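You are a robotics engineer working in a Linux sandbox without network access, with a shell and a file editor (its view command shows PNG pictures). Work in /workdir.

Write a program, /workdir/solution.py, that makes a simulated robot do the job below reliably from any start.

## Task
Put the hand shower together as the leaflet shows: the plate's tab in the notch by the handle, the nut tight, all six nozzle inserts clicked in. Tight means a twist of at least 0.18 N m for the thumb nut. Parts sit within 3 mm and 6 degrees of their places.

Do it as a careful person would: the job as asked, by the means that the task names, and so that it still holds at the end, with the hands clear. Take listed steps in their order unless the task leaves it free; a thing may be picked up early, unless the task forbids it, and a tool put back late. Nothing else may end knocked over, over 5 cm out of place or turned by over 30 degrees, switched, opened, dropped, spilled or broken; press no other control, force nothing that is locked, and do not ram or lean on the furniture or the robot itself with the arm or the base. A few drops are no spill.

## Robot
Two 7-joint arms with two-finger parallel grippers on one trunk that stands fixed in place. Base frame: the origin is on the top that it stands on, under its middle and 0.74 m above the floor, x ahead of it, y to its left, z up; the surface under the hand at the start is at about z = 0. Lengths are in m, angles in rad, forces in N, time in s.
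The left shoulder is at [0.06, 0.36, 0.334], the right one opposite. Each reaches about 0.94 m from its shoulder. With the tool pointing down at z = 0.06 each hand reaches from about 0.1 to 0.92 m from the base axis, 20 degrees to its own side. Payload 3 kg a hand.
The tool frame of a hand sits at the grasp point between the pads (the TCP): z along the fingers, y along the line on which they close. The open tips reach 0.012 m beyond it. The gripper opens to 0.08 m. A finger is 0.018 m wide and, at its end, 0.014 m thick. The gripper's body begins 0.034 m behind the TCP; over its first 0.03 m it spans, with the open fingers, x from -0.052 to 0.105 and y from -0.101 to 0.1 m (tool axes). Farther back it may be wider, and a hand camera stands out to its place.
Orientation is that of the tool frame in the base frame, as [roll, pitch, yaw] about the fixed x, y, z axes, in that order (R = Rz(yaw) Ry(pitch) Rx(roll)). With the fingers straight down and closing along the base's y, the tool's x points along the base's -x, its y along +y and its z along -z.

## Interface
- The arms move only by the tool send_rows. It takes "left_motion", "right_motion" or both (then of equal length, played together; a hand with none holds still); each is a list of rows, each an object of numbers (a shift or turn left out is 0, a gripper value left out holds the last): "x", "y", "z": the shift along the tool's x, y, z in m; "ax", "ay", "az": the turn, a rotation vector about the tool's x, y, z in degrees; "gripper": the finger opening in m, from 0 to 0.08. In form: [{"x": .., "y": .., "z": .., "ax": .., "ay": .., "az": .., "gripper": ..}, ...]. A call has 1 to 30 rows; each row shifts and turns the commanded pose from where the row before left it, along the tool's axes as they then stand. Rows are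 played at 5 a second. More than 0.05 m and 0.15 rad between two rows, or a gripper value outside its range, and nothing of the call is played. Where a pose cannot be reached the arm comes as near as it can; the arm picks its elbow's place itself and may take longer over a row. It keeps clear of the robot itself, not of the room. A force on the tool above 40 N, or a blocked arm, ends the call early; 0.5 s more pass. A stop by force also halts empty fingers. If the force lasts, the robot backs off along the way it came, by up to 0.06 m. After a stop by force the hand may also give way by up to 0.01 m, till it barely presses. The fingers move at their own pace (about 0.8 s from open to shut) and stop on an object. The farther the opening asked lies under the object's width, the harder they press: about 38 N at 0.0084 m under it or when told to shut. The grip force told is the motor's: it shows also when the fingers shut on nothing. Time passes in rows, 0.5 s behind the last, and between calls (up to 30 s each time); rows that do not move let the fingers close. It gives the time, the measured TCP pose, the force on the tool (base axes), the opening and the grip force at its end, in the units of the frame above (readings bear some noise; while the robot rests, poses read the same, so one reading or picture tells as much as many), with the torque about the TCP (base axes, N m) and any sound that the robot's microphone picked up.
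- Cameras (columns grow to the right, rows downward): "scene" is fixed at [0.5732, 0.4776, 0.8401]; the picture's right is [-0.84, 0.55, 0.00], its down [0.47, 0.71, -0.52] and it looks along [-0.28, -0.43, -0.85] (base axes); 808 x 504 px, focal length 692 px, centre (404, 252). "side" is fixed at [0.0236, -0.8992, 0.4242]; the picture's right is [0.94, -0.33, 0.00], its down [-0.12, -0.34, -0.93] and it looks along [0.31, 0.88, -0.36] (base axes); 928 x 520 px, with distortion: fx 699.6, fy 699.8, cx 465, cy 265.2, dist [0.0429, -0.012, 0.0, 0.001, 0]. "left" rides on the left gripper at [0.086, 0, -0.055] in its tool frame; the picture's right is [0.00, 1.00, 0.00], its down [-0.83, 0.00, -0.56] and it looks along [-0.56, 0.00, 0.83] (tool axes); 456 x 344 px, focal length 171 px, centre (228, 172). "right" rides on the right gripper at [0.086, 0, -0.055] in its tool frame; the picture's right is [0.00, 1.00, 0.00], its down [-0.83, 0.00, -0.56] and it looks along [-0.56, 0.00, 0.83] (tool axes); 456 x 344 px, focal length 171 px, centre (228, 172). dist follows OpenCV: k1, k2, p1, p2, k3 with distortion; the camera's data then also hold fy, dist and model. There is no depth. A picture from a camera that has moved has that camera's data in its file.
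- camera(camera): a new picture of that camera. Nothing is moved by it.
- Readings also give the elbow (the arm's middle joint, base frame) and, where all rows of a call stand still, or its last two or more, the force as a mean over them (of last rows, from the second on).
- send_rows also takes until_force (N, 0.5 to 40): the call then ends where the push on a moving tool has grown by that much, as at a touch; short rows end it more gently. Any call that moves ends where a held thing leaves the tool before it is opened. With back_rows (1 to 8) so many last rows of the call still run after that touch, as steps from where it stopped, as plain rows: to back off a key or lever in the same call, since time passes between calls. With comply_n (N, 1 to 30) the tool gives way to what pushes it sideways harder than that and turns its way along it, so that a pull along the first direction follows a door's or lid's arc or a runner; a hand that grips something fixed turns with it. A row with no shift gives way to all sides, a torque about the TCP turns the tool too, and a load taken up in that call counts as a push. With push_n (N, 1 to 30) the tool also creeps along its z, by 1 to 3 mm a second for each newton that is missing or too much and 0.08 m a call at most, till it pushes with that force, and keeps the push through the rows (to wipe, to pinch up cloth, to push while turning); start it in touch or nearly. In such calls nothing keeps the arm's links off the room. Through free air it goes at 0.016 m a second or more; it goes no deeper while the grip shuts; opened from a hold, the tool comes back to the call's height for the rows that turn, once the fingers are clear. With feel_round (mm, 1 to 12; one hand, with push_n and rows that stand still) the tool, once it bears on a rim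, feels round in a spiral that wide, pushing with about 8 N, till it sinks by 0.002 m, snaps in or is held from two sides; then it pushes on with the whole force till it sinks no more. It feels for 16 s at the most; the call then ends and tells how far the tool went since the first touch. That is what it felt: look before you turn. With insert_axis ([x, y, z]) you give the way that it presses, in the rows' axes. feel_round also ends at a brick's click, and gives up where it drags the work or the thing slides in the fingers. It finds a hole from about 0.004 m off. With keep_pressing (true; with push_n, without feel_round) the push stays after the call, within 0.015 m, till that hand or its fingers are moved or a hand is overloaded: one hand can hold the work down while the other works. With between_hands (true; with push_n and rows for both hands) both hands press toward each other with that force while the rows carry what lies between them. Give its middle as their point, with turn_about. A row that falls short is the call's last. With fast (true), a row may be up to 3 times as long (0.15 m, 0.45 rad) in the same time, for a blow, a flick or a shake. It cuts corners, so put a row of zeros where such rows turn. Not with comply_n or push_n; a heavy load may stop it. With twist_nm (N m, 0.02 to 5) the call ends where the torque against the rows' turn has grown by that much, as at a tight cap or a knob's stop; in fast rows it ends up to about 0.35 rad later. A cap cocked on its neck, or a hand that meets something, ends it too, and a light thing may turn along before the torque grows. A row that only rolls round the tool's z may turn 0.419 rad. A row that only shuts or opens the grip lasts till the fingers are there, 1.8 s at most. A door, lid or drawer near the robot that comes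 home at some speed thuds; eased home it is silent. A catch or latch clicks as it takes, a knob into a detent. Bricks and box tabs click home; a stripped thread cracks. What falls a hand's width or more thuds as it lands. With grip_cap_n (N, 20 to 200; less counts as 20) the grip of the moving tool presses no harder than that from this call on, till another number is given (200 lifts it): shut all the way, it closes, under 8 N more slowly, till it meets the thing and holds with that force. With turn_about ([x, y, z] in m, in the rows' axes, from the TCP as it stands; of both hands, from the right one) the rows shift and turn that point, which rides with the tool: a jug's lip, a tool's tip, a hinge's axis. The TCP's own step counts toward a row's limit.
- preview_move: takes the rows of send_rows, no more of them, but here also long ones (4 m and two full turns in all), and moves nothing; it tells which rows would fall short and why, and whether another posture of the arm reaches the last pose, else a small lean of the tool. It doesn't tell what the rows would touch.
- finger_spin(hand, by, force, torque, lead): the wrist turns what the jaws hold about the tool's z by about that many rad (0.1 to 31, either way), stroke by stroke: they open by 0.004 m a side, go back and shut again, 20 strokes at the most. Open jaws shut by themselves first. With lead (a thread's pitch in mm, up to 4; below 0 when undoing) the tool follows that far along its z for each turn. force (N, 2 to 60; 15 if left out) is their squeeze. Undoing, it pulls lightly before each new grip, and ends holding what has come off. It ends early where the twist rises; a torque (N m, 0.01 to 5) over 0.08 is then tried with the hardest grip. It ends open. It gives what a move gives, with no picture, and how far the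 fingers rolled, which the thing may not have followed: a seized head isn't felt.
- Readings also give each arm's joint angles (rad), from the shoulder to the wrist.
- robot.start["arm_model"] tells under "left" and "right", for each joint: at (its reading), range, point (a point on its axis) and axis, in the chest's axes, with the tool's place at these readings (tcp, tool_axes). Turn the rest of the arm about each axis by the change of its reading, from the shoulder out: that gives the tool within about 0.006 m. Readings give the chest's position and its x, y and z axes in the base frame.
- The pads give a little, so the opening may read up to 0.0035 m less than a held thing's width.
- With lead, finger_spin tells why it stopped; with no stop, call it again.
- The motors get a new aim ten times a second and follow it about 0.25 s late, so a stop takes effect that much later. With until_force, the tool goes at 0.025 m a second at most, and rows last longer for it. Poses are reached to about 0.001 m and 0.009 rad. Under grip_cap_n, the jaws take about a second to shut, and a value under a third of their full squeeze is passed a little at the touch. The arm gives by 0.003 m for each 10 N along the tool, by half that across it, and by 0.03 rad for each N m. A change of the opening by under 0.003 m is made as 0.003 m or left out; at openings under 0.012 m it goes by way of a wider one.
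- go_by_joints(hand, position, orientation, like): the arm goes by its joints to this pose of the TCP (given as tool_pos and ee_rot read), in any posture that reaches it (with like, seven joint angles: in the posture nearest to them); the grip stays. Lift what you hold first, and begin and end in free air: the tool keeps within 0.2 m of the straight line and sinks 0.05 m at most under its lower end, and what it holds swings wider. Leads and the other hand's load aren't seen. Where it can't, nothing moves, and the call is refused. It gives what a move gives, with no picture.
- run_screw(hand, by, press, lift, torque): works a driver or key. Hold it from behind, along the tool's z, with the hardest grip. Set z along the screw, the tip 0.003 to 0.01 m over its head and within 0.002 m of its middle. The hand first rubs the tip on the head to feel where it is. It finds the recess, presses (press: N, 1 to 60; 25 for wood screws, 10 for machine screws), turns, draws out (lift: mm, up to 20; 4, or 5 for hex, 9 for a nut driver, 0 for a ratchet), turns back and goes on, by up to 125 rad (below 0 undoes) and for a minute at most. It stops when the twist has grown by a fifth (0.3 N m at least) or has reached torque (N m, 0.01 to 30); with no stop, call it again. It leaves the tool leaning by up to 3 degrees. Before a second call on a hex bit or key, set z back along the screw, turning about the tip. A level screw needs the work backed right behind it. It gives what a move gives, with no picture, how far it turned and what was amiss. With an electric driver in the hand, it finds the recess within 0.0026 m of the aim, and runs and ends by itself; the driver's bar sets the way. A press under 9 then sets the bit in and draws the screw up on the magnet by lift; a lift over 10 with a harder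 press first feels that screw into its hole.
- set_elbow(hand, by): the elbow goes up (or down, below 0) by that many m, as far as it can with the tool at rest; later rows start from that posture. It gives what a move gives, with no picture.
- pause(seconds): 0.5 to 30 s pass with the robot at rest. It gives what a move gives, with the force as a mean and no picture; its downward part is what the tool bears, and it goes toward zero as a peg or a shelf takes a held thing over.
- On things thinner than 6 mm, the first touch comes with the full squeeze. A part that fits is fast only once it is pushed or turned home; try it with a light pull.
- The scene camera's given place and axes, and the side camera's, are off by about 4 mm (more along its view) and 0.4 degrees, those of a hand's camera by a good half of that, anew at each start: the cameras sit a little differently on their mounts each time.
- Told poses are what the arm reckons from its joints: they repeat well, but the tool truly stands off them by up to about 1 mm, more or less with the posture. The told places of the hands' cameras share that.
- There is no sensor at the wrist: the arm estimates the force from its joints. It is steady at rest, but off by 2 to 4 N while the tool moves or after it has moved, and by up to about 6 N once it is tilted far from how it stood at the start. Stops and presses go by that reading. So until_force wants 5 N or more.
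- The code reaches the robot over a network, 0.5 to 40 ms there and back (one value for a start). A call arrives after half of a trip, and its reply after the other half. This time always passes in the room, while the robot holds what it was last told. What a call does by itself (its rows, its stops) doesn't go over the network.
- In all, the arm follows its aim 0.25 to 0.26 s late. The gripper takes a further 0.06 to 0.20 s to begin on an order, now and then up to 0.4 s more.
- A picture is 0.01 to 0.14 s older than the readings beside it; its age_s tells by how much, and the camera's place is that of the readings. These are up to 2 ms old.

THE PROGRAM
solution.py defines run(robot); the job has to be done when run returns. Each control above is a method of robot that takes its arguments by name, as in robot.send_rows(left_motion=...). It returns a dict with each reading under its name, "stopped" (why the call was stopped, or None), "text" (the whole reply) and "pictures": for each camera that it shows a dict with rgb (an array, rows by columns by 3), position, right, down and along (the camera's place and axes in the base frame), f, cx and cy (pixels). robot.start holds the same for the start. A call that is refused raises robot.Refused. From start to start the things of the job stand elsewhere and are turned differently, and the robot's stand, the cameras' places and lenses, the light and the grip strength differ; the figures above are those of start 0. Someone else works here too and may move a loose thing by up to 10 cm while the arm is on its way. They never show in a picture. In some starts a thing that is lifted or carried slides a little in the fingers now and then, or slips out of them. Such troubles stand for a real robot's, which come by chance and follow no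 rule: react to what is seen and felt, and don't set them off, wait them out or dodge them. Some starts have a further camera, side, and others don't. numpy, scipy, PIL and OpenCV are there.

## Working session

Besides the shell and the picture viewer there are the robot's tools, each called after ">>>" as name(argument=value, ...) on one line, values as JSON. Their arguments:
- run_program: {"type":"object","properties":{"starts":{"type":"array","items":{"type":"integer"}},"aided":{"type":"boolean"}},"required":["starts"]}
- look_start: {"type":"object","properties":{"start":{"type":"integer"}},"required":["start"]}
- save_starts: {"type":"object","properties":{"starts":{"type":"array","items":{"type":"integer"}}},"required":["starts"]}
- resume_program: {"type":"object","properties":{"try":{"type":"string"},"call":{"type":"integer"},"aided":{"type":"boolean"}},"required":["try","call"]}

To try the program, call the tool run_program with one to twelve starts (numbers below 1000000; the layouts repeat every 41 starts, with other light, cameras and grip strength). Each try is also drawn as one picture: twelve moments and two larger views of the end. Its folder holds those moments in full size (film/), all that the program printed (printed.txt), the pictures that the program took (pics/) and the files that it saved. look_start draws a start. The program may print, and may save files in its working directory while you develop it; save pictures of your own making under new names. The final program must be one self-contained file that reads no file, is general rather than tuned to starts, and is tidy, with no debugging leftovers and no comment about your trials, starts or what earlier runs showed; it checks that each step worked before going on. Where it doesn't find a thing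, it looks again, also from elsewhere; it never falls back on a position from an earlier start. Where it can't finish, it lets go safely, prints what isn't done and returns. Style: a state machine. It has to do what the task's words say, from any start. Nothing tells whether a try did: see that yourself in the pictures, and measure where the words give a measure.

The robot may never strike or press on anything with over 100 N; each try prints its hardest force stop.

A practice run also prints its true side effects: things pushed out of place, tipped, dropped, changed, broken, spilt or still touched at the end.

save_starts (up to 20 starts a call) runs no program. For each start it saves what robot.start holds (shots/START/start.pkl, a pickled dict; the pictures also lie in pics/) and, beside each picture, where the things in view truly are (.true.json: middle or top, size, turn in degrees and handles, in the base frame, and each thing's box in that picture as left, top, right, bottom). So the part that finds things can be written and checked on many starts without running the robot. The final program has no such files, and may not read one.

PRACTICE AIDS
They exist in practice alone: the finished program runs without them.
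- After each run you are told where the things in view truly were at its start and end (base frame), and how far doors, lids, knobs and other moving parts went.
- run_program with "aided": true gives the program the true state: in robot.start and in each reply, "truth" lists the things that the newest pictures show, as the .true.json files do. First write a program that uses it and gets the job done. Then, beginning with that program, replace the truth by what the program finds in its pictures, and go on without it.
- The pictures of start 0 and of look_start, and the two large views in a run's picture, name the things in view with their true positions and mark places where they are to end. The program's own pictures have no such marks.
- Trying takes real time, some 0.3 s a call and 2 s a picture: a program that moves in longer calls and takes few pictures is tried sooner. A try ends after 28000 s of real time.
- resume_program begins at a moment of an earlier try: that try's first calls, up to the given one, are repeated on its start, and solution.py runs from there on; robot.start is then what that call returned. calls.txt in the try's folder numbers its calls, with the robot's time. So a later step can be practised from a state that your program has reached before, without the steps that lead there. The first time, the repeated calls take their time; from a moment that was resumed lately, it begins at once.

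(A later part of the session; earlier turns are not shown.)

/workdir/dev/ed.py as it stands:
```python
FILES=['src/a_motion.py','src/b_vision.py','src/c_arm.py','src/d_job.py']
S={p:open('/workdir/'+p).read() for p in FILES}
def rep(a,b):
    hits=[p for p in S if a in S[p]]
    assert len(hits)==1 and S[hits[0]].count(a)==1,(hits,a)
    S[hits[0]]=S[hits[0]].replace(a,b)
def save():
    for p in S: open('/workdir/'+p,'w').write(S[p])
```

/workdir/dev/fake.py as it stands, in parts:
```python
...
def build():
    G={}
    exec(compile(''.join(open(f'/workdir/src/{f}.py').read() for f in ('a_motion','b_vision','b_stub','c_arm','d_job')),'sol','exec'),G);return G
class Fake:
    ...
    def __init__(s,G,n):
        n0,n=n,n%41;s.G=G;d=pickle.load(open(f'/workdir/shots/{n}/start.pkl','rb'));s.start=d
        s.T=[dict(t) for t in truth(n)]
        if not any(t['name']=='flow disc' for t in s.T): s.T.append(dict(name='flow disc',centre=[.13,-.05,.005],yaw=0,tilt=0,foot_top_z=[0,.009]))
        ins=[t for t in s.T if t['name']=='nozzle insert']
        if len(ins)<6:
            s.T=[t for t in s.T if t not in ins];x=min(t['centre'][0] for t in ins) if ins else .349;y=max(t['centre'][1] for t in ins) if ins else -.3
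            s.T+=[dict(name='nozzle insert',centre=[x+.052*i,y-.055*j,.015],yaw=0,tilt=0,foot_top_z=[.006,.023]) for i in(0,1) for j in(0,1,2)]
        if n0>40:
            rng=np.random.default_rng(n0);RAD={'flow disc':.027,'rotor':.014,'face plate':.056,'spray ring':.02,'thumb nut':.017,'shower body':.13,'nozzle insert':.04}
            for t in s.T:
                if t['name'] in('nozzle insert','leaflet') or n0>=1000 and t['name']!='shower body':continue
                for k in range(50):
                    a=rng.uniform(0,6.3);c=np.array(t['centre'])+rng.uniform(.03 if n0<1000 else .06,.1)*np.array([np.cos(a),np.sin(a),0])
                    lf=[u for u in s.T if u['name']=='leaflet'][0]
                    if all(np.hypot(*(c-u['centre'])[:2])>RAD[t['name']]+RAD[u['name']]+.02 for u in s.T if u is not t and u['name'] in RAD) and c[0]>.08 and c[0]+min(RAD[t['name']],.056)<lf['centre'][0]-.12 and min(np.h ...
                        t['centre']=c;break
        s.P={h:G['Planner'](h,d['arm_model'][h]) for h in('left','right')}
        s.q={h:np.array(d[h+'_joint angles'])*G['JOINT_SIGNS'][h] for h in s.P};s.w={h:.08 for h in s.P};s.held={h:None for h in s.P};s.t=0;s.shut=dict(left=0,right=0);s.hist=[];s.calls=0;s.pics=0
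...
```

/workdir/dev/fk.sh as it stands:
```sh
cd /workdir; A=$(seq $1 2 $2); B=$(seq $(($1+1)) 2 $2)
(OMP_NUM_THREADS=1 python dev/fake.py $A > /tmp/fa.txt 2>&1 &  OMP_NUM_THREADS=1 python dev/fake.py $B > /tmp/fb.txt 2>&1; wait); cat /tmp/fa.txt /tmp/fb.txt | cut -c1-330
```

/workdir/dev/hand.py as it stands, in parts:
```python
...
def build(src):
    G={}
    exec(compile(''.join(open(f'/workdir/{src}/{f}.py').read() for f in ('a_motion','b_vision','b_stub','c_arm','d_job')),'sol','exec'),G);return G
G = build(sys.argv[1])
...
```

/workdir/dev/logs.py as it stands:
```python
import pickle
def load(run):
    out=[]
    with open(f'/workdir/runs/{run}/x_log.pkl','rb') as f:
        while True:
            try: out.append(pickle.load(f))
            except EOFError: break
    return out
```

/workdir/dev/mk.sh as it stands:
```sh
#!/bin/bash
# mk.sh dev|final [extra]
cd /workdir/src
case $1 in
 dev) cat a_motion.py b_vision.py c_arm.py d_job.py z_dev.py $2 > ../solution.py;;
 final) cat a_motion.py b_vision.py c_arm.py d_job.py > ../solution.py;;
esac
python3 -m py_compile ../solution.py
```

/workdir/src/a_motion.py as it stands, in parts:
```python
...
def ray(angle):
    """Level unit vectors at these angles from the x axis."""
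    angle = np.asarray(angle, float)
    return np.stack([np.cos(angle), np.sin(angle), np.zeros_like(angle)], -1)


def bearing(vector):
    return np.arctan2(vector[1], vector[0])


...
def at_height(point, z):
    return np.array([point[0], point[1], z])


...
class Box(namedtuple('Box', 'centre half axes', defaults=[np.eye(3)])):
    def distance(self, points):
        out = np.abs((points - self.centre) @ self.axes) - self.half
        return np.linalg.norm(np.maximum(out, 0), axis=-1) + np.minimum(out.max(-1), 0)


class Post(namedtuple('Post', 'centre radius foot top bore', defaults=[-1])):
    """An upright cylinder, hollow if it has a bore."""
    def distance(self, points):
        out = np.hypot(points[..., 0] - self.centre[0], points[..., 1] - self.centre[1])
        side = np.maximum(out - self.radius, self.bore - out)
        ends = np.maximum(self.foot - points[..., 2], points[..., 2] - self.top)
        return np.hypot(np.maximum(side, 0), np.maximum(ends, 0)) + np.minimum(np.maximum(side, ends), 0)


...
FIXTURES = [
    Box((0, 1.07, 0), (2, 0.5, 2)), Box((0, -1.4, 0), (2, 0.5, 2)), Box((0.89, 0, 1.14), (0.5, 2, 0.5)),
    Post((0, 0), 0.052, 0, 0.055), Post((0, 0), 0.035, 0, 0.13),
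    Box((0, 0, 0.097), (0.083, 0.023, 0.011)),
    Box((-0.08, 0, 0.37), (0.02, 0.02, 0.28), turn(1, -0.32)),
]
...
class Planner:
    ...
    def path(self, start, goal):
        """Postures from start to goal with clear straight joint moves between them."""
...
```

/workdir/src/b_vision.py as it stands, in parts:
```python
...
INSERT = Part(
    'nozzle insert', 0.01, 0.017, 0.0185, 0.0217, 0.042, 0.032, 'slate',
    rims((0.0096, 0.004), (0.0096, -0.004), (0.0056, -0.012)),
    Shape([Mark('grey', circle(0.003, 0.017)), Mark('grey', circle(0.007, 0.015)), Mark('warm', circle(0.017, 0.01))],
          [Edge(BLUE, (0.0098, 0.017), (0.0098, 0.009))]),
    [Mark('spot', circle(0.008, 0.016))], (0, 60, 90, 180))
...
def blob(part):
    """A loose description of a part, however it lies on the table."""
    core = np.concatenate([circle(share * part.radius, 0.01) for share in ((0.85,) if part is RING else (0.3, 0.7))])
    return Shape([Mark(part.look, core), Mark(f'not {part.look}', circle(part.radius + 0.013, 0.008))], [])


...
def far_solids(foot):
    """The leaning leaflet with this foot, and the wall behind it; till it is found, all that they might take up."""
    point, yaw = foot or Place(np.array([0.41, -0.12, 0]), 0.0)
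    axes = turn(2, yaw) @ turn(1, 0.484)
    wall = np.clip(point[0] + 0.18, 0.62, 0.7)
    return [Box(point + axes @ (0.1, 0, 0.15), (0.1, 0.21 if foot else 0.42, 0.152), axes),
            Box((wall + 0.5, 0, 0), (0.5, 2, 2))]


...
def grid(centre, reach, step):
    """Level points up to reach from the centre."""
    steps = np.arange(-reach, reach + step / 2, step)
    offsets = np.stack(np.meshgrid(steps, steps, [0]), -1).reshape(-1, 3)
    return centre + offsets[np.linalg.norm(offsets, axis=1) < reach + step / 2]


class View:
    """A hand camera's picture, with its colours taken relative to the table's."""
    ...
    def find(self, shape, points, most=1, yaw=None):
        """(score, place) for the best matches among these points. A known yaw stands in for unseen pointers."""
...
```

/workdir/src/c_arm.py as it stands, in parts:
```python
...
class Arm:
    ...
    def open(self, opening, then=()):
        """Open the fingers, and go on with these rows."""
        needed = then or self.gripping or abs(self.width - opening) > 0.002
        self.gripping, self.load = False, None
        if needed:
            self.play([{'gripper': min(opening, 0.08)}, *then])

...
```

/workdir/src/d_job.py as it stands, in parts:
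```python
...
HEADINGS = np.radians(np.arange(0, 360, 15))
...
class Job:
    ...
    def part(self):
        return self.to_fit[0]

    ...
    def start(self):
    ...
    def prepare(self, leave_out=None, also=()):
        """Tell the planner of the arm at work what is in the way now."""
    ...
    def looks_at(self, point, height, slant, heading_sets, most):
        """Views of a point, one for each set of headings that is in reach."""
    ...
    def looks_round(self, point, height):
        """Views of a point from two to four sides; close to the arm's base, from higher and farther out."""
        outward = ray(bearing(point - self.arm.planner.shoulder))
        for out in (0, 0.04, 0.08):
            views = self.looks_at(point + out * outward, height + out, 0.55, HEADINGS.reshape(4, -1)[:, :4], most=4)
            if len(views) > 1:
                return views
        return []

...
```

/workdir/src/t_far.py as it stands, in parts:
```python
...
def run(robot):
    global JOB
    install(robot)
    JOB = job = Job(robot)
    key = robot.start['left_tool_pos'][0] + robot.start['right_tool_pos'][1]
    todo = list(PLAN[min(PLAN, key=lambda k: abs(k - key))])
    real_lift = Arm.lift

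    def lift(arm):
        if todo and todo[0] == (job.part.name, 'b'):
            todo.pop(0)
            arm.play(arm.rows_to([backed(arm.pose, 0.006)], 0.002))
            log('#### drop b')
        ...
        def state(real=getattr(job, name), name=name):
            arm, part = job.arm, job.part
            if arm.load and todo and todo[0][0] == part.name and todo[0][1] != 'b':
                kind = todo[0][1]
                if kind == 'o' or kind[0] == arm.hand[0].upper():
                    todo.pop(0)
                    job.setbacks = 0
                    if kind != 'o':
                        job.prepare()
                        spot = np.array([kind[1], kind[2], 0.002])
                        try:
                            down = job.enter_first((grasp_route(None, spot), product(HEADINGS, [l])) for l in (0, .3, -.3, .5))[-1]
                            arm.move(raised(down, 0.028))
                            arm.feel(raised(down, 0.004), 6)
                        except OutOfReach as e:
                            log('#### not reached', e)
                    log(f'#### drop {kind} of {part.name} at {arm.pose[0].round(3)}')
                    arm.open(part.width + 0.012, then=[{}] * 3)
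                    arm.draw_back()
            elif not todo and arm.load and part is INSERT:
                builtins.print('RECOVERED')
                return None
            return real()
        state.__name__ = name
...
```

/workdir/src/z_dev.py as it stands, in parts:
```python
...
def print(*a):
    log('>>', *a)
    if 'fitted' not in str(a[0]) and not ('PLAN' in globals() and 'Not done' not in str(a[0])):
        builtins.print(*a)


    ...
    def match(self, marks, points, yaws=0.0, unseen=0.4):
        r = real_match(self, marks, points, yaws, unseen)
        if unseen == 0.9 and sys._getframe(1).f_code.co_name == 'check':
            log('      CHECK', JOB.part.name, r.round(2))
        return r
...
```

```bash
cd /workdir; for n in 31 25 22 24 28 30 32 35 9; do echo "-- $n"; grep -E "####|>> " runs/067_start$n/x_dev.txt | grep -v fitted | cut -c1-110; grep -c close runs/067_start$n/x_dev.txt; done; grep -E "LIE|####|==|close" runs/067_start28/x_dev.txt | tail -32 | cut -c1-170; python3 - <<'E'
import sys; sys.path.insert(0,'dev')
import logs, numpy as np
for n in (31,25,22,24,28,30,32,35,9):
    last=None
    for e in logs.load(f'067_start{n}'):
        for t in e['truth'] or []:
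            if t['name']=='leaflet':
                c=np.array(t['centre'])
                if last is not None and abs(c-last).max()>.0005: print(n,e['n'],e['t'],e['hand'],e['stack'],e['pose'][0],c-last)
                last=c
E
```

```text
-- 31
>> put_on_stud: the spray ring left the fingers
>> the spray ring is not in its place
#### drop b
>> the thumb nut is not in its place
#### not reached the left arm finds no way there
#### drop ('L', 0.625, 0.4) of thumb nut at [0.396 0.207 0.09 ]
>> the thumb nut is not in its place
5
-- 25
>> put_on_stud: the flow disc left the fingers
>> the flow disc is not in its place
#### drop o of thumb nut at [ 0.108 -0.53   0.09 ]
>> the thumb nut is not in its place
#### drop ('L', 0.12, 0.16) of thumb nut at [0.12  0.16  0.019]
>> the thumb nut is not in its place
2
-- 22
>> lift_out: the right arm finds no way there
#### drop ('R', 0.6, -0.7) of thumb nut at [ 0.599 -0.7    0.021]
>> the thumb nut is not in its place
#### not reached the left arm finds no way there
#### drop ('L', 0.17, 0.3) of thumb nut at [0.376 0.229 0.09 ]
>> the thumb nut is not in its place
10
-- 24
>> put_on_stud: the spray ring left the fingers
>> the spray ring is not in its place
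>> set_down: the thumb nut left the fingers
>> the thumb nut is not in its place
>> set_down: the thumb nut left the fingers
>> the thumb nut is not in its place
8
-- 28
>> pick: no grip on the flow disc: the fingers are 0.000 apart
>> pick: the flow disc is no longer there
#### drop b
>> the thumb nut is not in its place
#### drop ('R', 0.58, -0.72) of nozzle insert at [ 0.578 -0.72   0.021]
>> the nozzle insert is not in its place
>> the nozzle insert is not in its place
>> the nozzle insert is not in its place
10
-- 30
#### not reached the left arm finds no way there
#### drop ('L', 0.35, 0.56) of flow disc at [0.209 0.144 0.09 ]
>> the flow disc is not in its place
#### drop ('R', 0.07, -0.16) of thumb nut at [ 0.07  -0.16   0.018]
>> the thumb nut is not in its place
3
-- 32
#### not reached the left arm finds no way there
#### drop ('L', 0.62, 0.36) of rotor at [ 0.115 -0.05   0.09 ]
>> the rotor is not in its place
>> put_on_stud: the spray ring left the fingers
>> the spray ring is not in its place
#### drop o of thumb nut at [ 0.151 -0.507  0.091]
>> the thumb nut is not in its place
5
-- 35
>> the face plate left the fingers
>> the face plate is not in its place
>> put_on_stud: the face plate left the fingers
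>> the face plate is not in its place
>> fetch_stray: there is no room for the fingers by the face plate
>> fetch_stray: there is no room for the fingers by the face plate
>> fetch_stray: there is no room for the fingers by the face plate
>> fetch_stray: there is no room for the fingers by the face plate
>> fetch_stray: the fingers do not get round the face plate
>> fetch_stray: no grip on the face plate: the fingers are 0.000 apart
>> the face plate left the fingers
>> the face plate lay tilted by 13 degrees
>> the face plate is not in its place
>> pick: the face plate is no longer there
#### not reached the right arm finds no way there
#### drop ('R', 0.3, -0.86) of thumb nut at [ 0.158 -0.516  0.09 ]
>> the thumb nut is not in its place
#### drop ('L', 0.56, 0.3) of thumb nut at [0.56  0.3   0.019]
>> the thumb nut is not in its place
12
-- 9
>> pick: the face plate is no longer there
>> put_on_stud: the spray ring left the fingers
>> the left arm fell short
>> the spray ring is not in its place
#### drop b
>> the thumb nut is not in its place
#### drop o of thumb nut at [ 0.144 -0.52   0.09 ]
>> the thumb nut is not in its place
2
== put_on_stud thumb nut t=377.5 cpu=29 turns=0.00
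== screw_down thumb nut t=388.3 cpu=29 turns=0.00
== check thumb nut t=498.6 cpu=29 turns=6.14
== pick nozzle insert t=499.6 cpu=29 turns=6.14
      close right go_by_joints 8 0.01 [-0.34  0.62 -0.34  1.9   0.55  0.7   1.31]
      close right send_rows 8 0.0 [-0.45  0.7  -0.2   1.85  0.73  0.68  1.15]
      close right send_rows 8 0.002 [-0.47  0.75 -0.18  1.84  0.75  0.65  1.12]
#### drop ('R', 0.58, -0.72) of nozzle insert at [ 0.578 -0.72   0.021]
      close right send_rows 8 0.002 [-0.46  0.75 -0.19  1.84  0.75  0.64  1.12]
      close right send_rows 8 0.009 [-0.34  0.62 -0.34  1.9   0.54  0.71  1.31]
== put_in_hole nozzle insert t=526.9 cpu=30 turns=6.14
== check nozzle insert t=526.9 cpu=30 turns=6.14
== fetch_stray nozzle insert t=533.1 cpu=31 turns=6.14
   LIE 75+4 slate reach 0.075 score 0.60 at [298  53  52] tilt 0 yaw -79 | true off [ 103 -478  -37] tilt 0 from head 543
== search_widely nozzle insert t=568.5 cpu=36 turns=6.14
== check nozzle insert t=568.5 cpu=36 turns=6.14
== fetch_stray nozzle insert t=573.2 cpu=36 turns=6.14
   LIE 85+4 slate reach 0.075 score 0.63 at [298  51  51] tilt 0 yaw 6 | true off [ 103 -476  -36] tilt 0 from head 542
   LIE 89+4 slate reach 0.03 score 0.62 at [297  44  43] tilt 59 yaw -96 | true off [ 104 -469  -28] tilt 0 from head 542
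      close left go_by_joints 6 0.01 [-0.18  1.38 -1.52  2.44  1.48  1.4  -1.82]
      close left go_by_joints 6 0.006 [-0.23  1.26 -1.49  2.38  1.4   1.29  2.94]
      close left go_by_joints 6 0.01 [-0.23  0.96 -1.4   2.39  1.22  1.03  1.71]
   LIE 93+3 slate reach 0.03 score 0.58 at [  1 -54  11] tilt 90 yaw -80 | true off [ 400 -371    4] tilt 0 from head 542
      close left go_by_joints 6 0.004 [-0.39  1.44 -1.61  2.17  1.44  1.53  1.63]
== search_widely nozzle insert t=670.4 cpu=50 turns=6.14
== check nozzle insert t=670.4 cpu=50 turns=6.14
== fetch_stray nozzle insert t=676.6 cpu=50 turns=6.14
   LIE 106+4 slate reach 0.075 score 0.59 at [296  52  51] tilt 0 yaw -11 | true off [ 105 -477  -36] tilt 0 from head 543
   LIE 110+4 slate reach 0.03 score 0.63 at [ 347 -493   28] tilt 90 yaw -93 | true off [  2  13 -13] tilt 0 from head 590
   LIE 114+4 slate reach 0.03 score 0.64 at [ 402 -493   28] tilt 90 yaw -83 | true off [ -1  13 -13] tilt 0 from head 597
== search_widely nozzle insert t=762.0 cpu=64 turns=6.14
== pick nozzle insert t=762.0 cpu=64 turns=6.14
28 48 272.5 right ['find_head', 'attempt', 'find_stray', 'fetch_stray'] [0.2536 0.0978 0.14  ] [-0.001  0.003  0.   ]
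```

```bash
cd /workdir; awk '/t=/{ } {print}' runs/067_start28/x_dev.txt | grep -n -E "==|close|look|refused|####" | sed -n '/calibrate_right/,/look 49/p' | cut -c1-170; python3 - <<'E'
import sys; sys.path.insert(0,'dev')
import logs, numpy as np, cv2
L=logs.load('067_start28')
for e in L[28:50]:
    t=[t for t in e['truth'] if t['name']=='leaflet']
    print(e['n'],e['t'],e['hand'],e['pose'][0].round(3),e['q'].round(2),t and (t[0]['centre'],t[0]['yaw']))
W=[e for e in L if e['t']>676 and 'survey' in e['stack']]
for e in W: print(e['n'],e['pose'][0].round(3),e['pic']['position'])
ims=[e['pic']['rgb'][:210,:,::-1] for e in W][-6:]
cv2.imwrite('dev/m.png',np.vstack([np.hstack(ims[i:i+2]) for i in range(0,6,2)]))
E
```

```text
75:== calibrate_right thumb nut t=174.7 cpu=10 turns=0.00
76:      look 28 ['find_head', 'calibrate_right'] t=179.9
77:      look 29 ['calibrate', 'calibrate_right'] t=185.1
78:      look 30 ['calibrate', 'calibrate_right'] t=191.0
79:      look 31 ['calibrate', 'calibrate_right'] t=196.8
80:      look 32 ['calibrate', 'calibrate_right'] t=198.5
81:== pick thumb nut t=198.5 cpu=11 turns=0.00
82:== fetch_nut thumb nut t=198.5 cpu=11 turns=0.00
83:      look 33 ['looks_at', 'survey'] t=199.7
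84:      look 34 ['looks_at', 'survey'] t=201.3
85:      look 35 ['looks_at', 'survey'] t=203.0
86:      look 36 ['looks_at', 'survey'] t=207.0
87:      look 37 ['looks_at', 'survey'] t=213.3
88:== lift_out thumb nut t=213.3 cpu=13 turns=0.00
89:      look 38 ['take', 'lift_out'] t=222.4
91:#### drop b
92:== set_down thumb nut t=230.5 cpu=14 turns=0.00
93:== check thumb nut t=230.5 cpu=14 turns=0.00
94:      look 39 ['find_head', '<lambda>'] t=236.4
97:== fetch_stray thumb nut t=236.4 cpu=14 turns=0.00
98:      look 40 ['looks_at', 'survey'] t=237.6
99:      look 41 ['looks_at', 'survey'] t=239.4
100:      look 42 ['looks_at', 'survey'] t=244.8
101:      look 43 ['looks_at', 'survey'] t=253.6
102:      look 44 ['looks_at', 'survey'] t=259.7
103:      look 45 ['looks_at', 'looks_round'] t=263.3
104:      look 46 ['looks_at', 'looks_round'] t=264.5
105:      close right go_by_joints 7 0.006 [-0.3   0.17  0.08  2.46 -0.02  0.52 -1.78]
106:      look 47 ['looks_at', 'looks_round'] t=266.3
108:      look 48 ['find_head', 'attempt'] t=272.5
109:      look 49 ['looks_at', 'looks_round'] t=273.5
28 179.9 right [0.257 0.122 0.141] [ 1.14  0.23  0.04  2.33 -0.02  0.58 -1.68] []
29 185.1 right [0.306 0.116 0.25 ] [ 1.2   0.06 -0.11  2.22  0.01  0.86  0.48] []
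30 191.0 right [0.261 0.093 0.12 ] [ 0.98  0.23  0.16  2.41 -0.08  0.51 -2.33] ([0.564, -0.233, 0.133], -84.0)
31 196.8 right [0.338 0.136 0.1  ] [ 1.32  0.44 -0.26  2.14  0.2   0.58  0.33] ([0.564, -0.233, 0.133], -84.0)
32 198.5 right [0.301 0.152 0.12 ] [ 0.88  0.39  0.24  2.16 -0.16  0.61 -0.3 ] []
33 199.7 right [0.33  0.176 0.22 ] [ 1.07  0.28  0.04  2.   -0.01  0.86 -0.46] []
34 201.3 right [0.29  0.006 0.22 ] [ 0.99 -0.17  0.02  2.59  0.    0.72 -0.56] ([0.564, -0.233, 0.133], -84.0)
35 203.0 right [ 0.28  -0.164  0.22 ] [ 1.17 -0.73 -0.54  2.98 -0.46  0.87 -0.51] ([0.564, -0.233, 0.133], -84.0)
36 207.0 right [ 0.33  -0.286  0.22 ] [-0.3  -0.86  0.7   3.    0.63  0.97  1.39] ([0.564, -0.233, 0.133], -84.0)
37 213.3 right [ 0.3   -0.524  0.22 ] [-0.03 -0.8  -0.69  2.98 -0.6   0.93 -1.74] ([0.564, -0.233, 0.133], -84.0)
38 222.4 right [ 0.12  -0.51   0.088] [-0.27  0.22 -1.12  2.85 -2.64 -0.4  -0.58] []
39 236.4 right [0.3   0.157 0.14 ] [ 0.87  0.36  0.26  2.15 -0.15  0.65 -0.33] []
40 237.6 right [0.329 0.183 0.22 ] [ 1.07  0.3   0.04  1.97 -0.02  0.87 -0.29] []
41 239.4 right [ 0.296 -0.01   0.22 ] [ 0.96 -0.2   0.02  2.62  0.01  0.72 -0.78] ([0.564, -0.233, 0.133], -84.0)
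42 244.8 right [ 0.276 -0.13   0.22 ] [ 1.6  -0.8  -0.89  2.89 -0.74  0.97 -3.23] ([0.564, -0.233, 0.133], -84.0)
43 253.6 right [ 0.334 -0.278  0.22 ] [-0.3  -0.84  0.72  2.98  0.65  0.96  1.25] ([0.564, -0.233, 0.133], -84.0)
44 259.7 right [ 0.28  -0.544  0.22 ] [-0.11 -0.83 -0.71  2.98 -0.63  0.96 -1.71] ([0.564, -0.233, 0.133], -84.0)
45 263.3 right [ 0.497 -0.437  0.092] [-0.16  0.2  -0.02  2.58  0.    0.37 -0.7 ] ([0.564, -0.233, 0.133], -84.0)
46 264.5 right [ 0.519 -0.46   0.132] [-0.22  0.14  0.    2.51  0.    0.5  -1.  ] ([0.564, -0.233, 0.133], -84.0)
47 266.3 right [ 0.531 -0.464  0.131] [-0.3   0.17  0.08  2.46 -0.02  0.52 -1.78] ([0.564, -0.233, 0.133], -84.0)
48 272.5 right [0.254 0.098 0.14 ] [ 0.57  0.22  0.58  2.4  -0.22  0.57 -2.08] ([0.563, -0.23, 0.133], -84.0)
49 273.5 right [0.319 0.115 0.137] [ 0.64  0.32  0.43  2.25 -0.22  0.62 -2.18] ([0.563, -0.23, 0.133], -84.0)
98 [0.266 0.226 0.22 ] [0.242  0.1433 0.2749]
99 [0.298 0.085 0.22 ] [0.2155 0.0604 0.2747]
100 [ 0.359 -0.261  0.22 ] [ 0.364  -0.3463  0.2741]
101 [ 0.285 -0.582  0.22 ] [ 0.2909 -0.6677  0.274 ]
102 [ 0.49  -0.521  0.22 ] [ 0.4313 -0.5833  0.2747]
103 [ 0.448 -0.751  0.22 ] [ 0.4051 -0.8242  0.2748]
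104 [ 0.101 -0.64   0.22 ] [ 0.1285 -0.7205  0.2748]
```

View /workdir/dev/m.png

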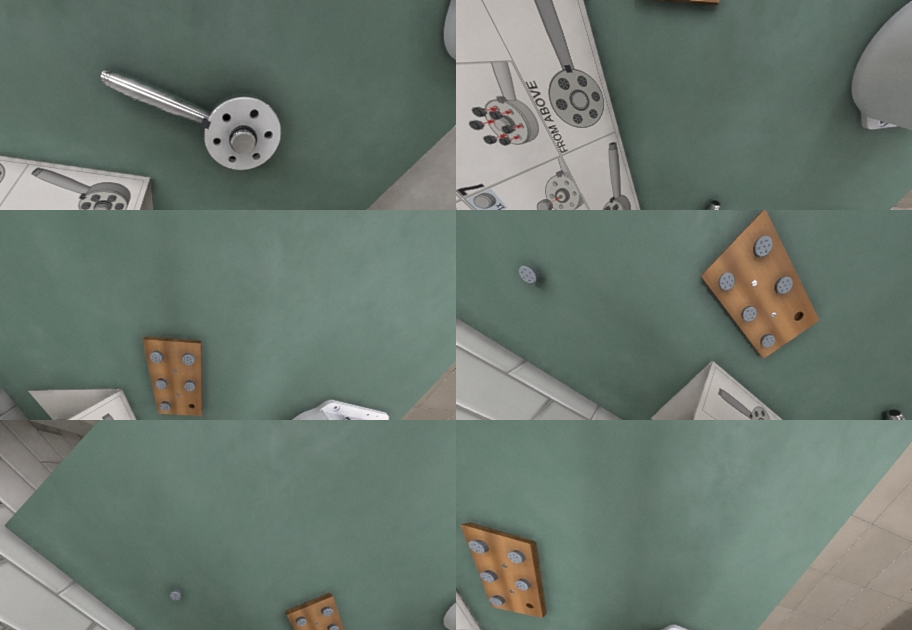

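```bash
cd /workdir; cat > /tmp/t.py <<'E'
import sys; sys.path.insert(0,'dev')
import logs, numpy as np
G={}
exec(''.join(open(f'src/{f}.py').read() for f in ('a_motion','b_vision','c_arm','d_job')),G); globals().update(G)
L=logs.load('067_start28')
W=[e for e in L if e['t']>676 and 'survey' in e['stack']]
views=[View(e['pic'],e['mount']) for e in W]
known=[Post((x,y),0.013,-1,1) for x in(.349,.401) for y in(-.425,-.48,-.535)][1:]
for e,v in zip(W,views):
    pts=grid(at_height(v.picture['position'],0),0.33,0.003)
    for o in known: pts=pts[o.distance(pts)>0.006]
    print(e['n'],[(round(s,2),p.point[:2].round(3).tolist()) for s,p in v.find(blob(INSERT),pts,3)], v.match(blob(INSERT).marks,np.array([.583,-.717,0])).round(2))
E
python3 /tmp/t.py
```

```text
98 [] [0.4 0.4]
99 [(np.float32(0.7), [0.309, 0.048])] [0.4 0.4]
100 [] [0.4 0.4]
101 [(np.float32(0.74), [0.408, -0.407])] [0.4 0.4]
102 [(np.float32(1.0), [0.584, -0.715])] [1. 1.]
103 [(np.float32(1.0), [0.582, -0.713]), (np.float32(0.87), [0.396, -0.515]), (np.float32(0.86), [0.342, -0.515])] [0.96 1.  ]
104 [(np.float32(0.7), [0.363, -0.519])] [0.4 0.4]
```

```bash
cd /workdir; cat > /tmp/e2.py <<'E'
import sys; sys.path.insert(0,'dev')
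from ed import *
rep("wall = np.clip(point[0] + 0.18, 0.62, 0.7)","wall = np.clip(point[0] + 0.2, 0.62, 0.71)")
rep("(0.1, 0.21 if foot else 0.42, 0.152)","(0.1, 0.23 if foot else 0.42, 0.152)")
rep('''        """Views of a point from two to four sides; close to the arm's base, from higher and farther out."""
        outward = ray(bearing(point - self.arm.planner.shoulder))
        for out in (0, 0.04, 0.08):
            views = self.looks_at(point + out * outward, height + out, 0.55, HEADINGS.reshape(4, -1)[:, :4], most=4)
''','''        """Views of a point from two to four sides; by the arm's base or a wall, from higher and farther off."""
        outward, sides = ray(bearing(point - self.arm.planner.shoulder)), HEADINGS.reshape(4, -1)[:, :4]
        for out in (0, 0.04, -0.04, 0.08, -0.08):
            views = self.looks_at(point + out * outward, height + abs(out), 0.55, sides, most=4)
''')
save()
E
python3 /tmp/e2.py; python3 - <<'E'
import pickle,re
plan={31:[('thumb nut',('L',.625,.40))],
      25:[('thumb nut',('L',.625,.40))],
      22:[('thumb nut',('L',.18,.30))],
      28:[('nozzle insert',('R',.58,-.72))],
      32:[('rotor',('L',.62,.36))],
      24:[('spray ring',('L',.6,.38))]}
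T={}
for n,p in plan.items():
    d=pickle.load(open(f'shots/{n}/start.pkl','rb')); T[round(d['left_tool_pos'][0]+d['right_tool_pos'][1],3)]=p
s=open('src/t_far.py').read()
s=re.sub('PLAN = .*','PLAN = %r'%T,s,1)
s=s.replace("""                        job.prepare()
""","""                        job.prepare()
                        arm.planner.obstacles[len(FIXTURES) + 1] = Box((1.215, 0, 0), (0.5, 2, 2))
""").replace("(0, .3, -.3, .5)","(0, .3, -.3, .5, -.43)")
s=s.replace("""            elif not todo and arm.load and part is INSERT:
                builtins.print('RECOVERED')
                return None
""","""            elif not todo and arm.load and name != 'set_down':
                builtins.print('HOLDS', part.name, job.setbacks)
                return None
""")
open('src/t_far.py','w').write(s)
E
bash dev/mk.sh dev t_far.py; (bash dev/fk.sh 0 40 > /tmp/fk.txt 2>&1 &)
```

```text
<stdin>:12: DeprecationWarning: 'count' is passed as positional argument
```

>>> run_program(starts=[31,25,22,28,32,24], aided=true)

```text
start 31: the program ran to its end; ended at 392 s after 291 calls; force stops 0; side effects: hs nut on the floor; picture: runs/068_start31/film.png
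truly, at the start (base frame, m): shower body middle [0.207, -0.247, 0.028], turned -90.0 degrees; flow disc middle [0.148, -0.025, 0.005], turned -104.0 degrees; rotor middle [0.232, 0.023, 0.006], turned -83.0 degrees; face plate middle [0.334, -0.001, 0.01], turned -82.0 degrees; spray ring middle [0.333, 0.142, 0.004], turned -118.0 degrees; nozzle insert middle [0.349, -0.375, 0.015], turned -90.0 degrees; nozzle insert middle [0.349, -0.43, 0.015], turned -90.0 degrees; nozzle insert middle [0.349, -0.485, 0.015], turned -90.0 degrees; nozzle insert middle [0.401, -0.375, 0.015], turned -90.0 degrees; nozzle insert middle [0.401, -0.43, 0.015], turned -90.0 degrees; nozzle insert middle [0.401, -0.485, 0.015], turned -90.0 degrees; thumb nut middle [0.13, -0.454, 0.006], turned -122.0 degrees; leaflet middle [0.568, -0.159, 0.133], turned -90.0 degrees
truly, at the end (base frame, m): shower body middle [0.28, 0.041, 0.028], turned -106.0 degrees; flow disc middle [0.3, 0.11, 0.017], turned -68.0 degrees; rotor middle [0.3, 0.111, 0.027], turned -100.0 degrees; face plate middle [0.299, 0.108, 0.04], turned -107.0 degrees; spray ring middle [0.301, 0.112, 0.044], turned -178.0 degrees; nozzle insert middle [0.349, -0.375, 0.015], turned -90.0 degrees; nozzle insert middle [0.349, -0.43, 0.015], turned -90.0 degrees; nozzle insert middle [0.349, -0.485, 0.015], turned -90.0 degrees; nozzle insert middle [0.401, -0.375, 0.015], turned -90.0 degrees; nozzle insert middle [0.401, -0.43, 0.015], turned -90.0 degrees; nozzle insert middle [0.401, -0.485, 0.015], turned -90.0 degrees; thumb nut middle [-2.612, -1.068, -0.734], turned 88.0 degrees
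Not done: thumb nut, nozzle insert, nozzle insert, nozzle insert, nozzle insert, nozzle insert, nozzle insert

start 25: the program ran to its end; ended at 767 s after 559 calls; force stops 0; side effects: hs body is still touched; hs nut is still touched; picture: runs/068_start25/film.png
truly, at the start (base frame, m): shower body middle [0.245, -0.287, 0.028], turned -99.0 degrees; flow disc middle [0.209, -0.099, 0.005], turned -100.0 degrees; rotor middle [0.311, 0.051, 0.006], turned -66.0 degrees; face plate middle [0.346, -0.062, 0.01], turned -81.0 degrees; spray ring middle [0.221, 0.038, 0.004], turned -60.0 degrees; nozzle insert middle [0.349, -0.425, 0.015], turned -90.0 degrees; nozzle insert middle [0.349, -0.48, 0.015], turned -90.0 degrees; nozzle insert middle [0.349, -0.535, 0.015], turned -90.0 degrees; nozzle insert middle [0.401, -0.425, 0.015], turned -90.0 degrees; nozzle insert middle [0.401, -0.48, 0.015], turned -90.0 degrees; nozzle insert middle [0.401, -0.535, 0.015], turned -90.0 degrees; thumb nut middle [0.108, -0.515, 0.006], turned -62.0 degrees; leaflet middle [0.559, -0.243, 0.133], turned -95.0 degrees
truly, at the end (base frame, m): shower body middle [0.29, 0.038, 0.028], turned -98.0 degrees; flow disc middle [0.301, 0.11, 0.017], turned -100.0 degrees; rotor middle [0.301, 0.11, 0.027], turned -50.0 degrees; face plate middle [0.3, 0.107, 0.04], turned -98.0 degrees; spray ring middle [0.3, 0.111, 0.044], turned -105.0 degrees; nozzle insert middle [0.349, -0.425, 0.015], turned -90.0 degrees; nozzle insert middle [0.349, -0.48, 0.015], turned -90.0 degrees; nozzle insert middle [0.349, -0.535, 0.015], turned -90.0 degrees; nozzle insert middle [0.401, -0.425, 0.015], turned -90.0 degrees; nozzle insert middle [0.401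, -0.48, 0.015], turned -90.0 degrees; nozzle insert middle [0.401, -0.535, 0.015], turned -90.0 degrees; thumb nut middle [0.526, 0.331, 0.082], turned -52.0 degrees; leaflet middle [0.559, -0.243, 0.133], turned -95.0 degrees
HOLDS thumb nut 5

start 22: the program ran to its end; ended at 387 s after 298 calls; force stops 0; side effects: hs body is still touched; hs nut is still touched; picture: runs/068_start22/film.png
truly, at the start (base frame, m): shower body middle [0.19, -0.191, 0.028], turned -96.0 degrees; flow disc middle [0.161, 0.045, 0.005], turned -130.0 degrees; rotor middle [0.173, 0.146, 0.006], turned -91.0 degrees; face plate middle [0.35, -0.003, 0.01], turned -71.0 degrees; spray ring middle [0.296, 0.161, 0.004], turned -75.0 degrees; nozzle insert middle [0.349, -0.325, 0.015], turned -90.0 degrees; nozzle insert middle [0.349, -0.38, 0.015], turned -90.0 degrees; nozzle insert middle [0.349, -0.435, 0.015], turned -90.0 degrees; nozzle insert middle [0.401, -0.325, 0.015], turned -90.0 degrees; nozzle insert middle [0.401, -0.38, 0.015], turned -90.0 degrees; nozzle insert middle [0.401, -0.435, 0.015], turned -90.0 degrees; thumb nut middle [0.186, -0.366, 0.006], turned -73.0 degrees; leaflet middle [0.571, -0.022, 0.133], turned -82.0 degrees
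truly, at the end (base frame, m): shower body middle [0.273, 0.041, 0.028], turned -112.0 degrees; face plate middle [0.299, 0.106, 0.04], turned -112.0 degrees; spray ring middle [0.301, 0.11, 0.044], turned -149.0 degrees; nozzle insert middle [0.349, -0.325, 0.015], turned -90.0 degrees; nozzle insert middle [0.349, -0.38, 0.015], turned -90.0 degrees; nozzle insert middle [0.349, -0.435, 0.015], turned -90.0 degrees; nozzle insert middle [0.401, -0.325, 0.015], turned -90.0 degrees; nozzle insert middle [0.401, -0.38, 0.015], turned -90.0 degrees; nozzle insert middle [0.401, -0.435, 0.015], turned -90.0 degrees; thumb nut middle [0.357, 0.224, 0.082], turned 17.0 degrees; leaflet middle [0.571, -0.022, 0.133], turned -82.0 degrees
HOLDS thumb nut 4

start 28: the program ran to its end; ended at 731 s after 531 calls; force stops 0; side effects: hs nozzle0 is still touched; picture: runs/068_start28/film.png
truly, at the start (base frame, m): shower body middle [0.246, -0.316, 0.028], turned -95.0 degrees; flow disc middle [0.138, -0.076, 0.005], turned -115.0 degrees; rotor middle [0.249, -0.118, 0.006], turned -128.0 degrees; face plate middle [0.349, -0.032, 0.01], turned -100.0 degrees; spray ring middle [0.168, 0.09, 0.004], turned -117.0 degrees; nozzle insert middle [0.349, -0.425, 0.015], turned -90.0 degrees; nozzle insert middle [0.349, -0.48, 0.015], turned -90.0 degrees; nozzle insert middle [0.349, -0.535, 0.015], turned -90.0 degrees; nozzle insert middle [0.401, -0.425, 0.015], turned -90.0 degrees; nozzle insert middle [0.401, -0.48, 0.015], turned -90.0 degrees; nozzle insert middle [0.401, -0.535, 0.015], turned -90.0 degrees; thumb nut middle [0.115, -0.481, 0.006], turned -87.0 degrees; leaflet middle [0.564, -0.233, 0.133], turned -84.0 degrees
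truly, at the end (base frame, m): shower body middle [0.298, 0.034, 0.028], turned -97.0 degrees; rotor middle [0.307, 0.107, 0.027], turned 154.0 degrees; face plate middle [0.306, 0.104, 0.04], turned -97.0 degrees; spray ring middle [0.306, 0.108, 0.044], turned -44.0 degrees; nozzle insert middle [0.355, -0.132, 0.077], turned 158.0 degrees; nozzle insert middle [0.349, -0.48, 0.015], turned -90.0 degrees; nozzle insert middle [0.349, -0.535, 0.015], turned -90.0 degrees; nozzle insert middle [0.401, -0.425, 0.015], turned -90.0 degrees; nozzle insert middle [0.401, -0.48, 0.015], turned -90.0 degrees; nozzle insert middle [0.401, -0.535, 0.015], turned -90.0 degrees; thumb nut middle [0.307, 0.107, 0.055], turned -70.0 degrees; leaflet middle [0.564, -0.233, 0.133], turned -84.0 degrees
HOLDS nozzle insert 4

start 32: the program ran to its end; ended at 147 s after 117 calls; force stops 0; side effects: hs rotor is still touched; picture: runs/068_start32/film.png
truly, at the start (base frame, m): shower body middle [0.215, -0.296, 0.028], turned -86.0 degrees; flow disc middle [0.184, -0.052, 0.005], turned -103.0 degrees; rotor middle [0.094, -0.029, 0.006], turned -91.0 degrees; face plate middle [0.354, -0.061, 0.01], turned -47.0 degrees; spray ring middle [0.157, 0.137, 0.004], turned -70.0 degrees; nozzle insert middle [0.349, -0.425, 0.015], turned -90.0 degrees; nozzle insert middle [0.349, -0.48, 0.015], turned -90.0 degrees; nozzle insert middle [0.349, -0.535, 0.015], turned -90.0 degrees; nozzle insert middle [0.401, -0.425, 0.015], turned -90.0 degrees; nozzle insert middle [0.401, -0.48, 0.015], turned -90.0 degrees; nozzle insert middle [0.401, -0.535, 0.015], turned -90.0 degrees; thumb nut middle [0.137, -0.482, 0.006], turned -87.0 degrees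; leaflet middle [0.581, -0.12, 0.133], turned -86.0 degrees
truly, at the end (base frame, m): shower body middle [0.215, -0.297, 0.028], turned -87.0 degrees; flow disc middle [0.211, -0.224, 0.017], turned -148.0 degrees; rotor middle [0.381, 0.19, 0.082], turned -46.0 degrees; face plate middle [0.354, -0.061, 0.01], turned -47.0 degrees; spray ring middle [0.157, 0.137, 0.004], turned -70.0 degrees; nozzle insert middle [0.349, -0.425, 0.015], turned -90.0 degrees; nozzle insert middle [0.349, -0.48, 0.015], turned -90.0 degrees; nozzle insert middle [0.349, -0.535, 0.015], turned -90.0 degrees; nozzle insert middle [0.401, -0.425, 0.015], turned -90.0 degrees; nozzle insert middle [0.401, -0.48, 0.015], turned -90.0 degrees; nozzle insert middle [0.401, -0.535, 0.015], turned -90.0 degrees; thumb nut middle [0.137, -0.482, 0.006], turned -87.0 degrees; leaflet middle [0.581, -0.12, 0.133], turned -86.0 degrees
HOLDS rotor 2

start 24: the program ran to its end; ended at 312 s after 250 calls; force stops 0; side effects: hs dial is still touched; picture: runs/068_start24/film.png
truly, at the start (base frame, m): shower body middle [0.197, -0.231, 0.028], turned -97.0 degrees; flow disc middle [0.19, -0.021, 0.005], turned -111.0 degrees; rotor middle [0.097, 0.011, 0.006], turned -67.0 degrees; face plate middle [0.348, 0.005, 0.01], turned -83.0 degrees; spray ring middle [0.171, 0.17, 0.004], turned -102.0 degrees; nozzle insert middle [0.349, -0.375, 0.015], turned -90.0 degrees; nozzle insert middle [0.349, -0.43, 0.015], turned -90.0 degrees; nozzle insert middle [0.349, -0.485, 0.015], turned -90.0 degrees; nozzle insert middle [0.401, -0.375, 0.015], turned -90.0 degrees; nozzle insert middle [0.401, -0.43, 0.015], turned -90.0 degrees; nozzle insert middle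 [0.401, -0.485, 0.015], turned -90.0 degrees; thumb nut middle [0.135, -0.475, 0.006], turned -88.0 degrees; leaflet middle [0.58, -0.04, 0.133], turned -79.0 degrees
truly, at the end (base frame, m): shower body middle [0.197, -0.233, 0.028], turned -97.0 degrees; flow disc middle [0.206, -0.161, 0.017], turned -109.0 degrees; rotor middle [0.207, -0.16, 0.027], turned -111.0 degrees; face plate middle [0.206, -0.163, 0.04], turned -97.0 degrees; spray ring middle [0.406, 0.219, 0.08], turned -8.0 degrees; nozzle insert middle [0.349, -0.375, 0.015], turned -90.0 degrees; nozzle insert middle [0.349, -0.43, 0.015], turned -90.0 degrees; nozzle insert middle [0.349, -0.485, 0.015], turned -90.0 degrees; nozzle insert middle [0.401, -0.375, 0.015], turned -90.0 degrees; nozzle insert middle [0.401, -0.43, 0.015], turned -90.0 degrees; nozzle insert middle [0.401, -0.485, 0.015], turned -90.0 degrees; thumb nut middle [0.135, -0.475, 0.006], turned -88.0 degrees; leaflet middle [0.58, -0.04, 0.133], turned -79.0 degrees
HOLDS spray ring 3
```

```bash
cd /workdir; cat /tmp/fk.txt; for n in 31 25 22 28 32 24; do echo "-- $n"; grep -E "####|>> " runs/068_start$n/x_dev.txt | grep -v fitted | cut -c1-110; done
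```

```text
0 2 4 6 8 10 12 14 16 18 20 22 24 26 28 30 32 34 36 38 40 1 3 5 7 9 11 13 15 17 19 21 23 25 27 29 31 33 35 37 39 
-- 31
>> put_on_stud: the flow disc left the fingers
>> the flow disc is not in its place
>> lift_out: the fingers do not get round the thumb nut
>> set_down: the thumb nut left the fingers
>> the thumb nut is not in its place
>> lift_out: the thumb nut is out of reach
>> lift_out: the thumb nut is out of reach
>> lift_out: the thumb nut is out of reach
>> lift_out: the thumb nut is out of reach
>> lift_out: the thumb nut is out of reach
>> lift_out: the thumb nut is out of reach
>> lift_out: the thumb nut is out of reach
>> lift_out: the thumb nut is out of reach
>> lift_out: the thumb nut is out of reach
>> lift_out: the thumb nut is out of reach
>> lift_out: the thumb nut is out of reach
>> lift_out: the thumb nut is out of reach
>> lift_out: the thumb nut is out of reach
>> Not done: thumb nut, nozzle insert, nozzle insert, nozzle insert, nozzle insert, nozzle insert, nozzle inse
-- 25
#### drop ('L', 0.625, 0.4) of thumb nut at [0.625 0.4   0.018]
>> the thumb nut is not in its place
>> the thumb nut is not in its place
>> set_down: the thumb nut left the fingers
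>> the thumb nut is not in its place
>> the thumb nut is not in its place
-- 22
#### drop ('L', 0.18, 0.3) of thumb nut at [0.182 0.299 0.022]
>> the thumb nut is not in its place
>> lift_out: the left arm finds no way there
>> lift_out: the left arm finds no way there
-- 28
#### drop ('R', 0.58, -0.72) of nozzle insert at [ 0.581 -0.72   0.02 ]
>> the nozzle insert is not in its place
>> the nozzle insert is not in its place
>> the nozzle insert is not in its place
>> the nozzle insert lay tilted by 0 degrees
-- 32
#### drop ('L', 0.62, 0.36) of rotor at [0.62  0.36  0.021]
>> the rotor is not in its place
-- 24
#### drop ('L', 0.6, 0.38) of spray ring at [0.6   0.379 0.019]
>> the spray ring is not in its place
>> set_down: the spray ring left the fingers
>> the spray ring is not in its place
```

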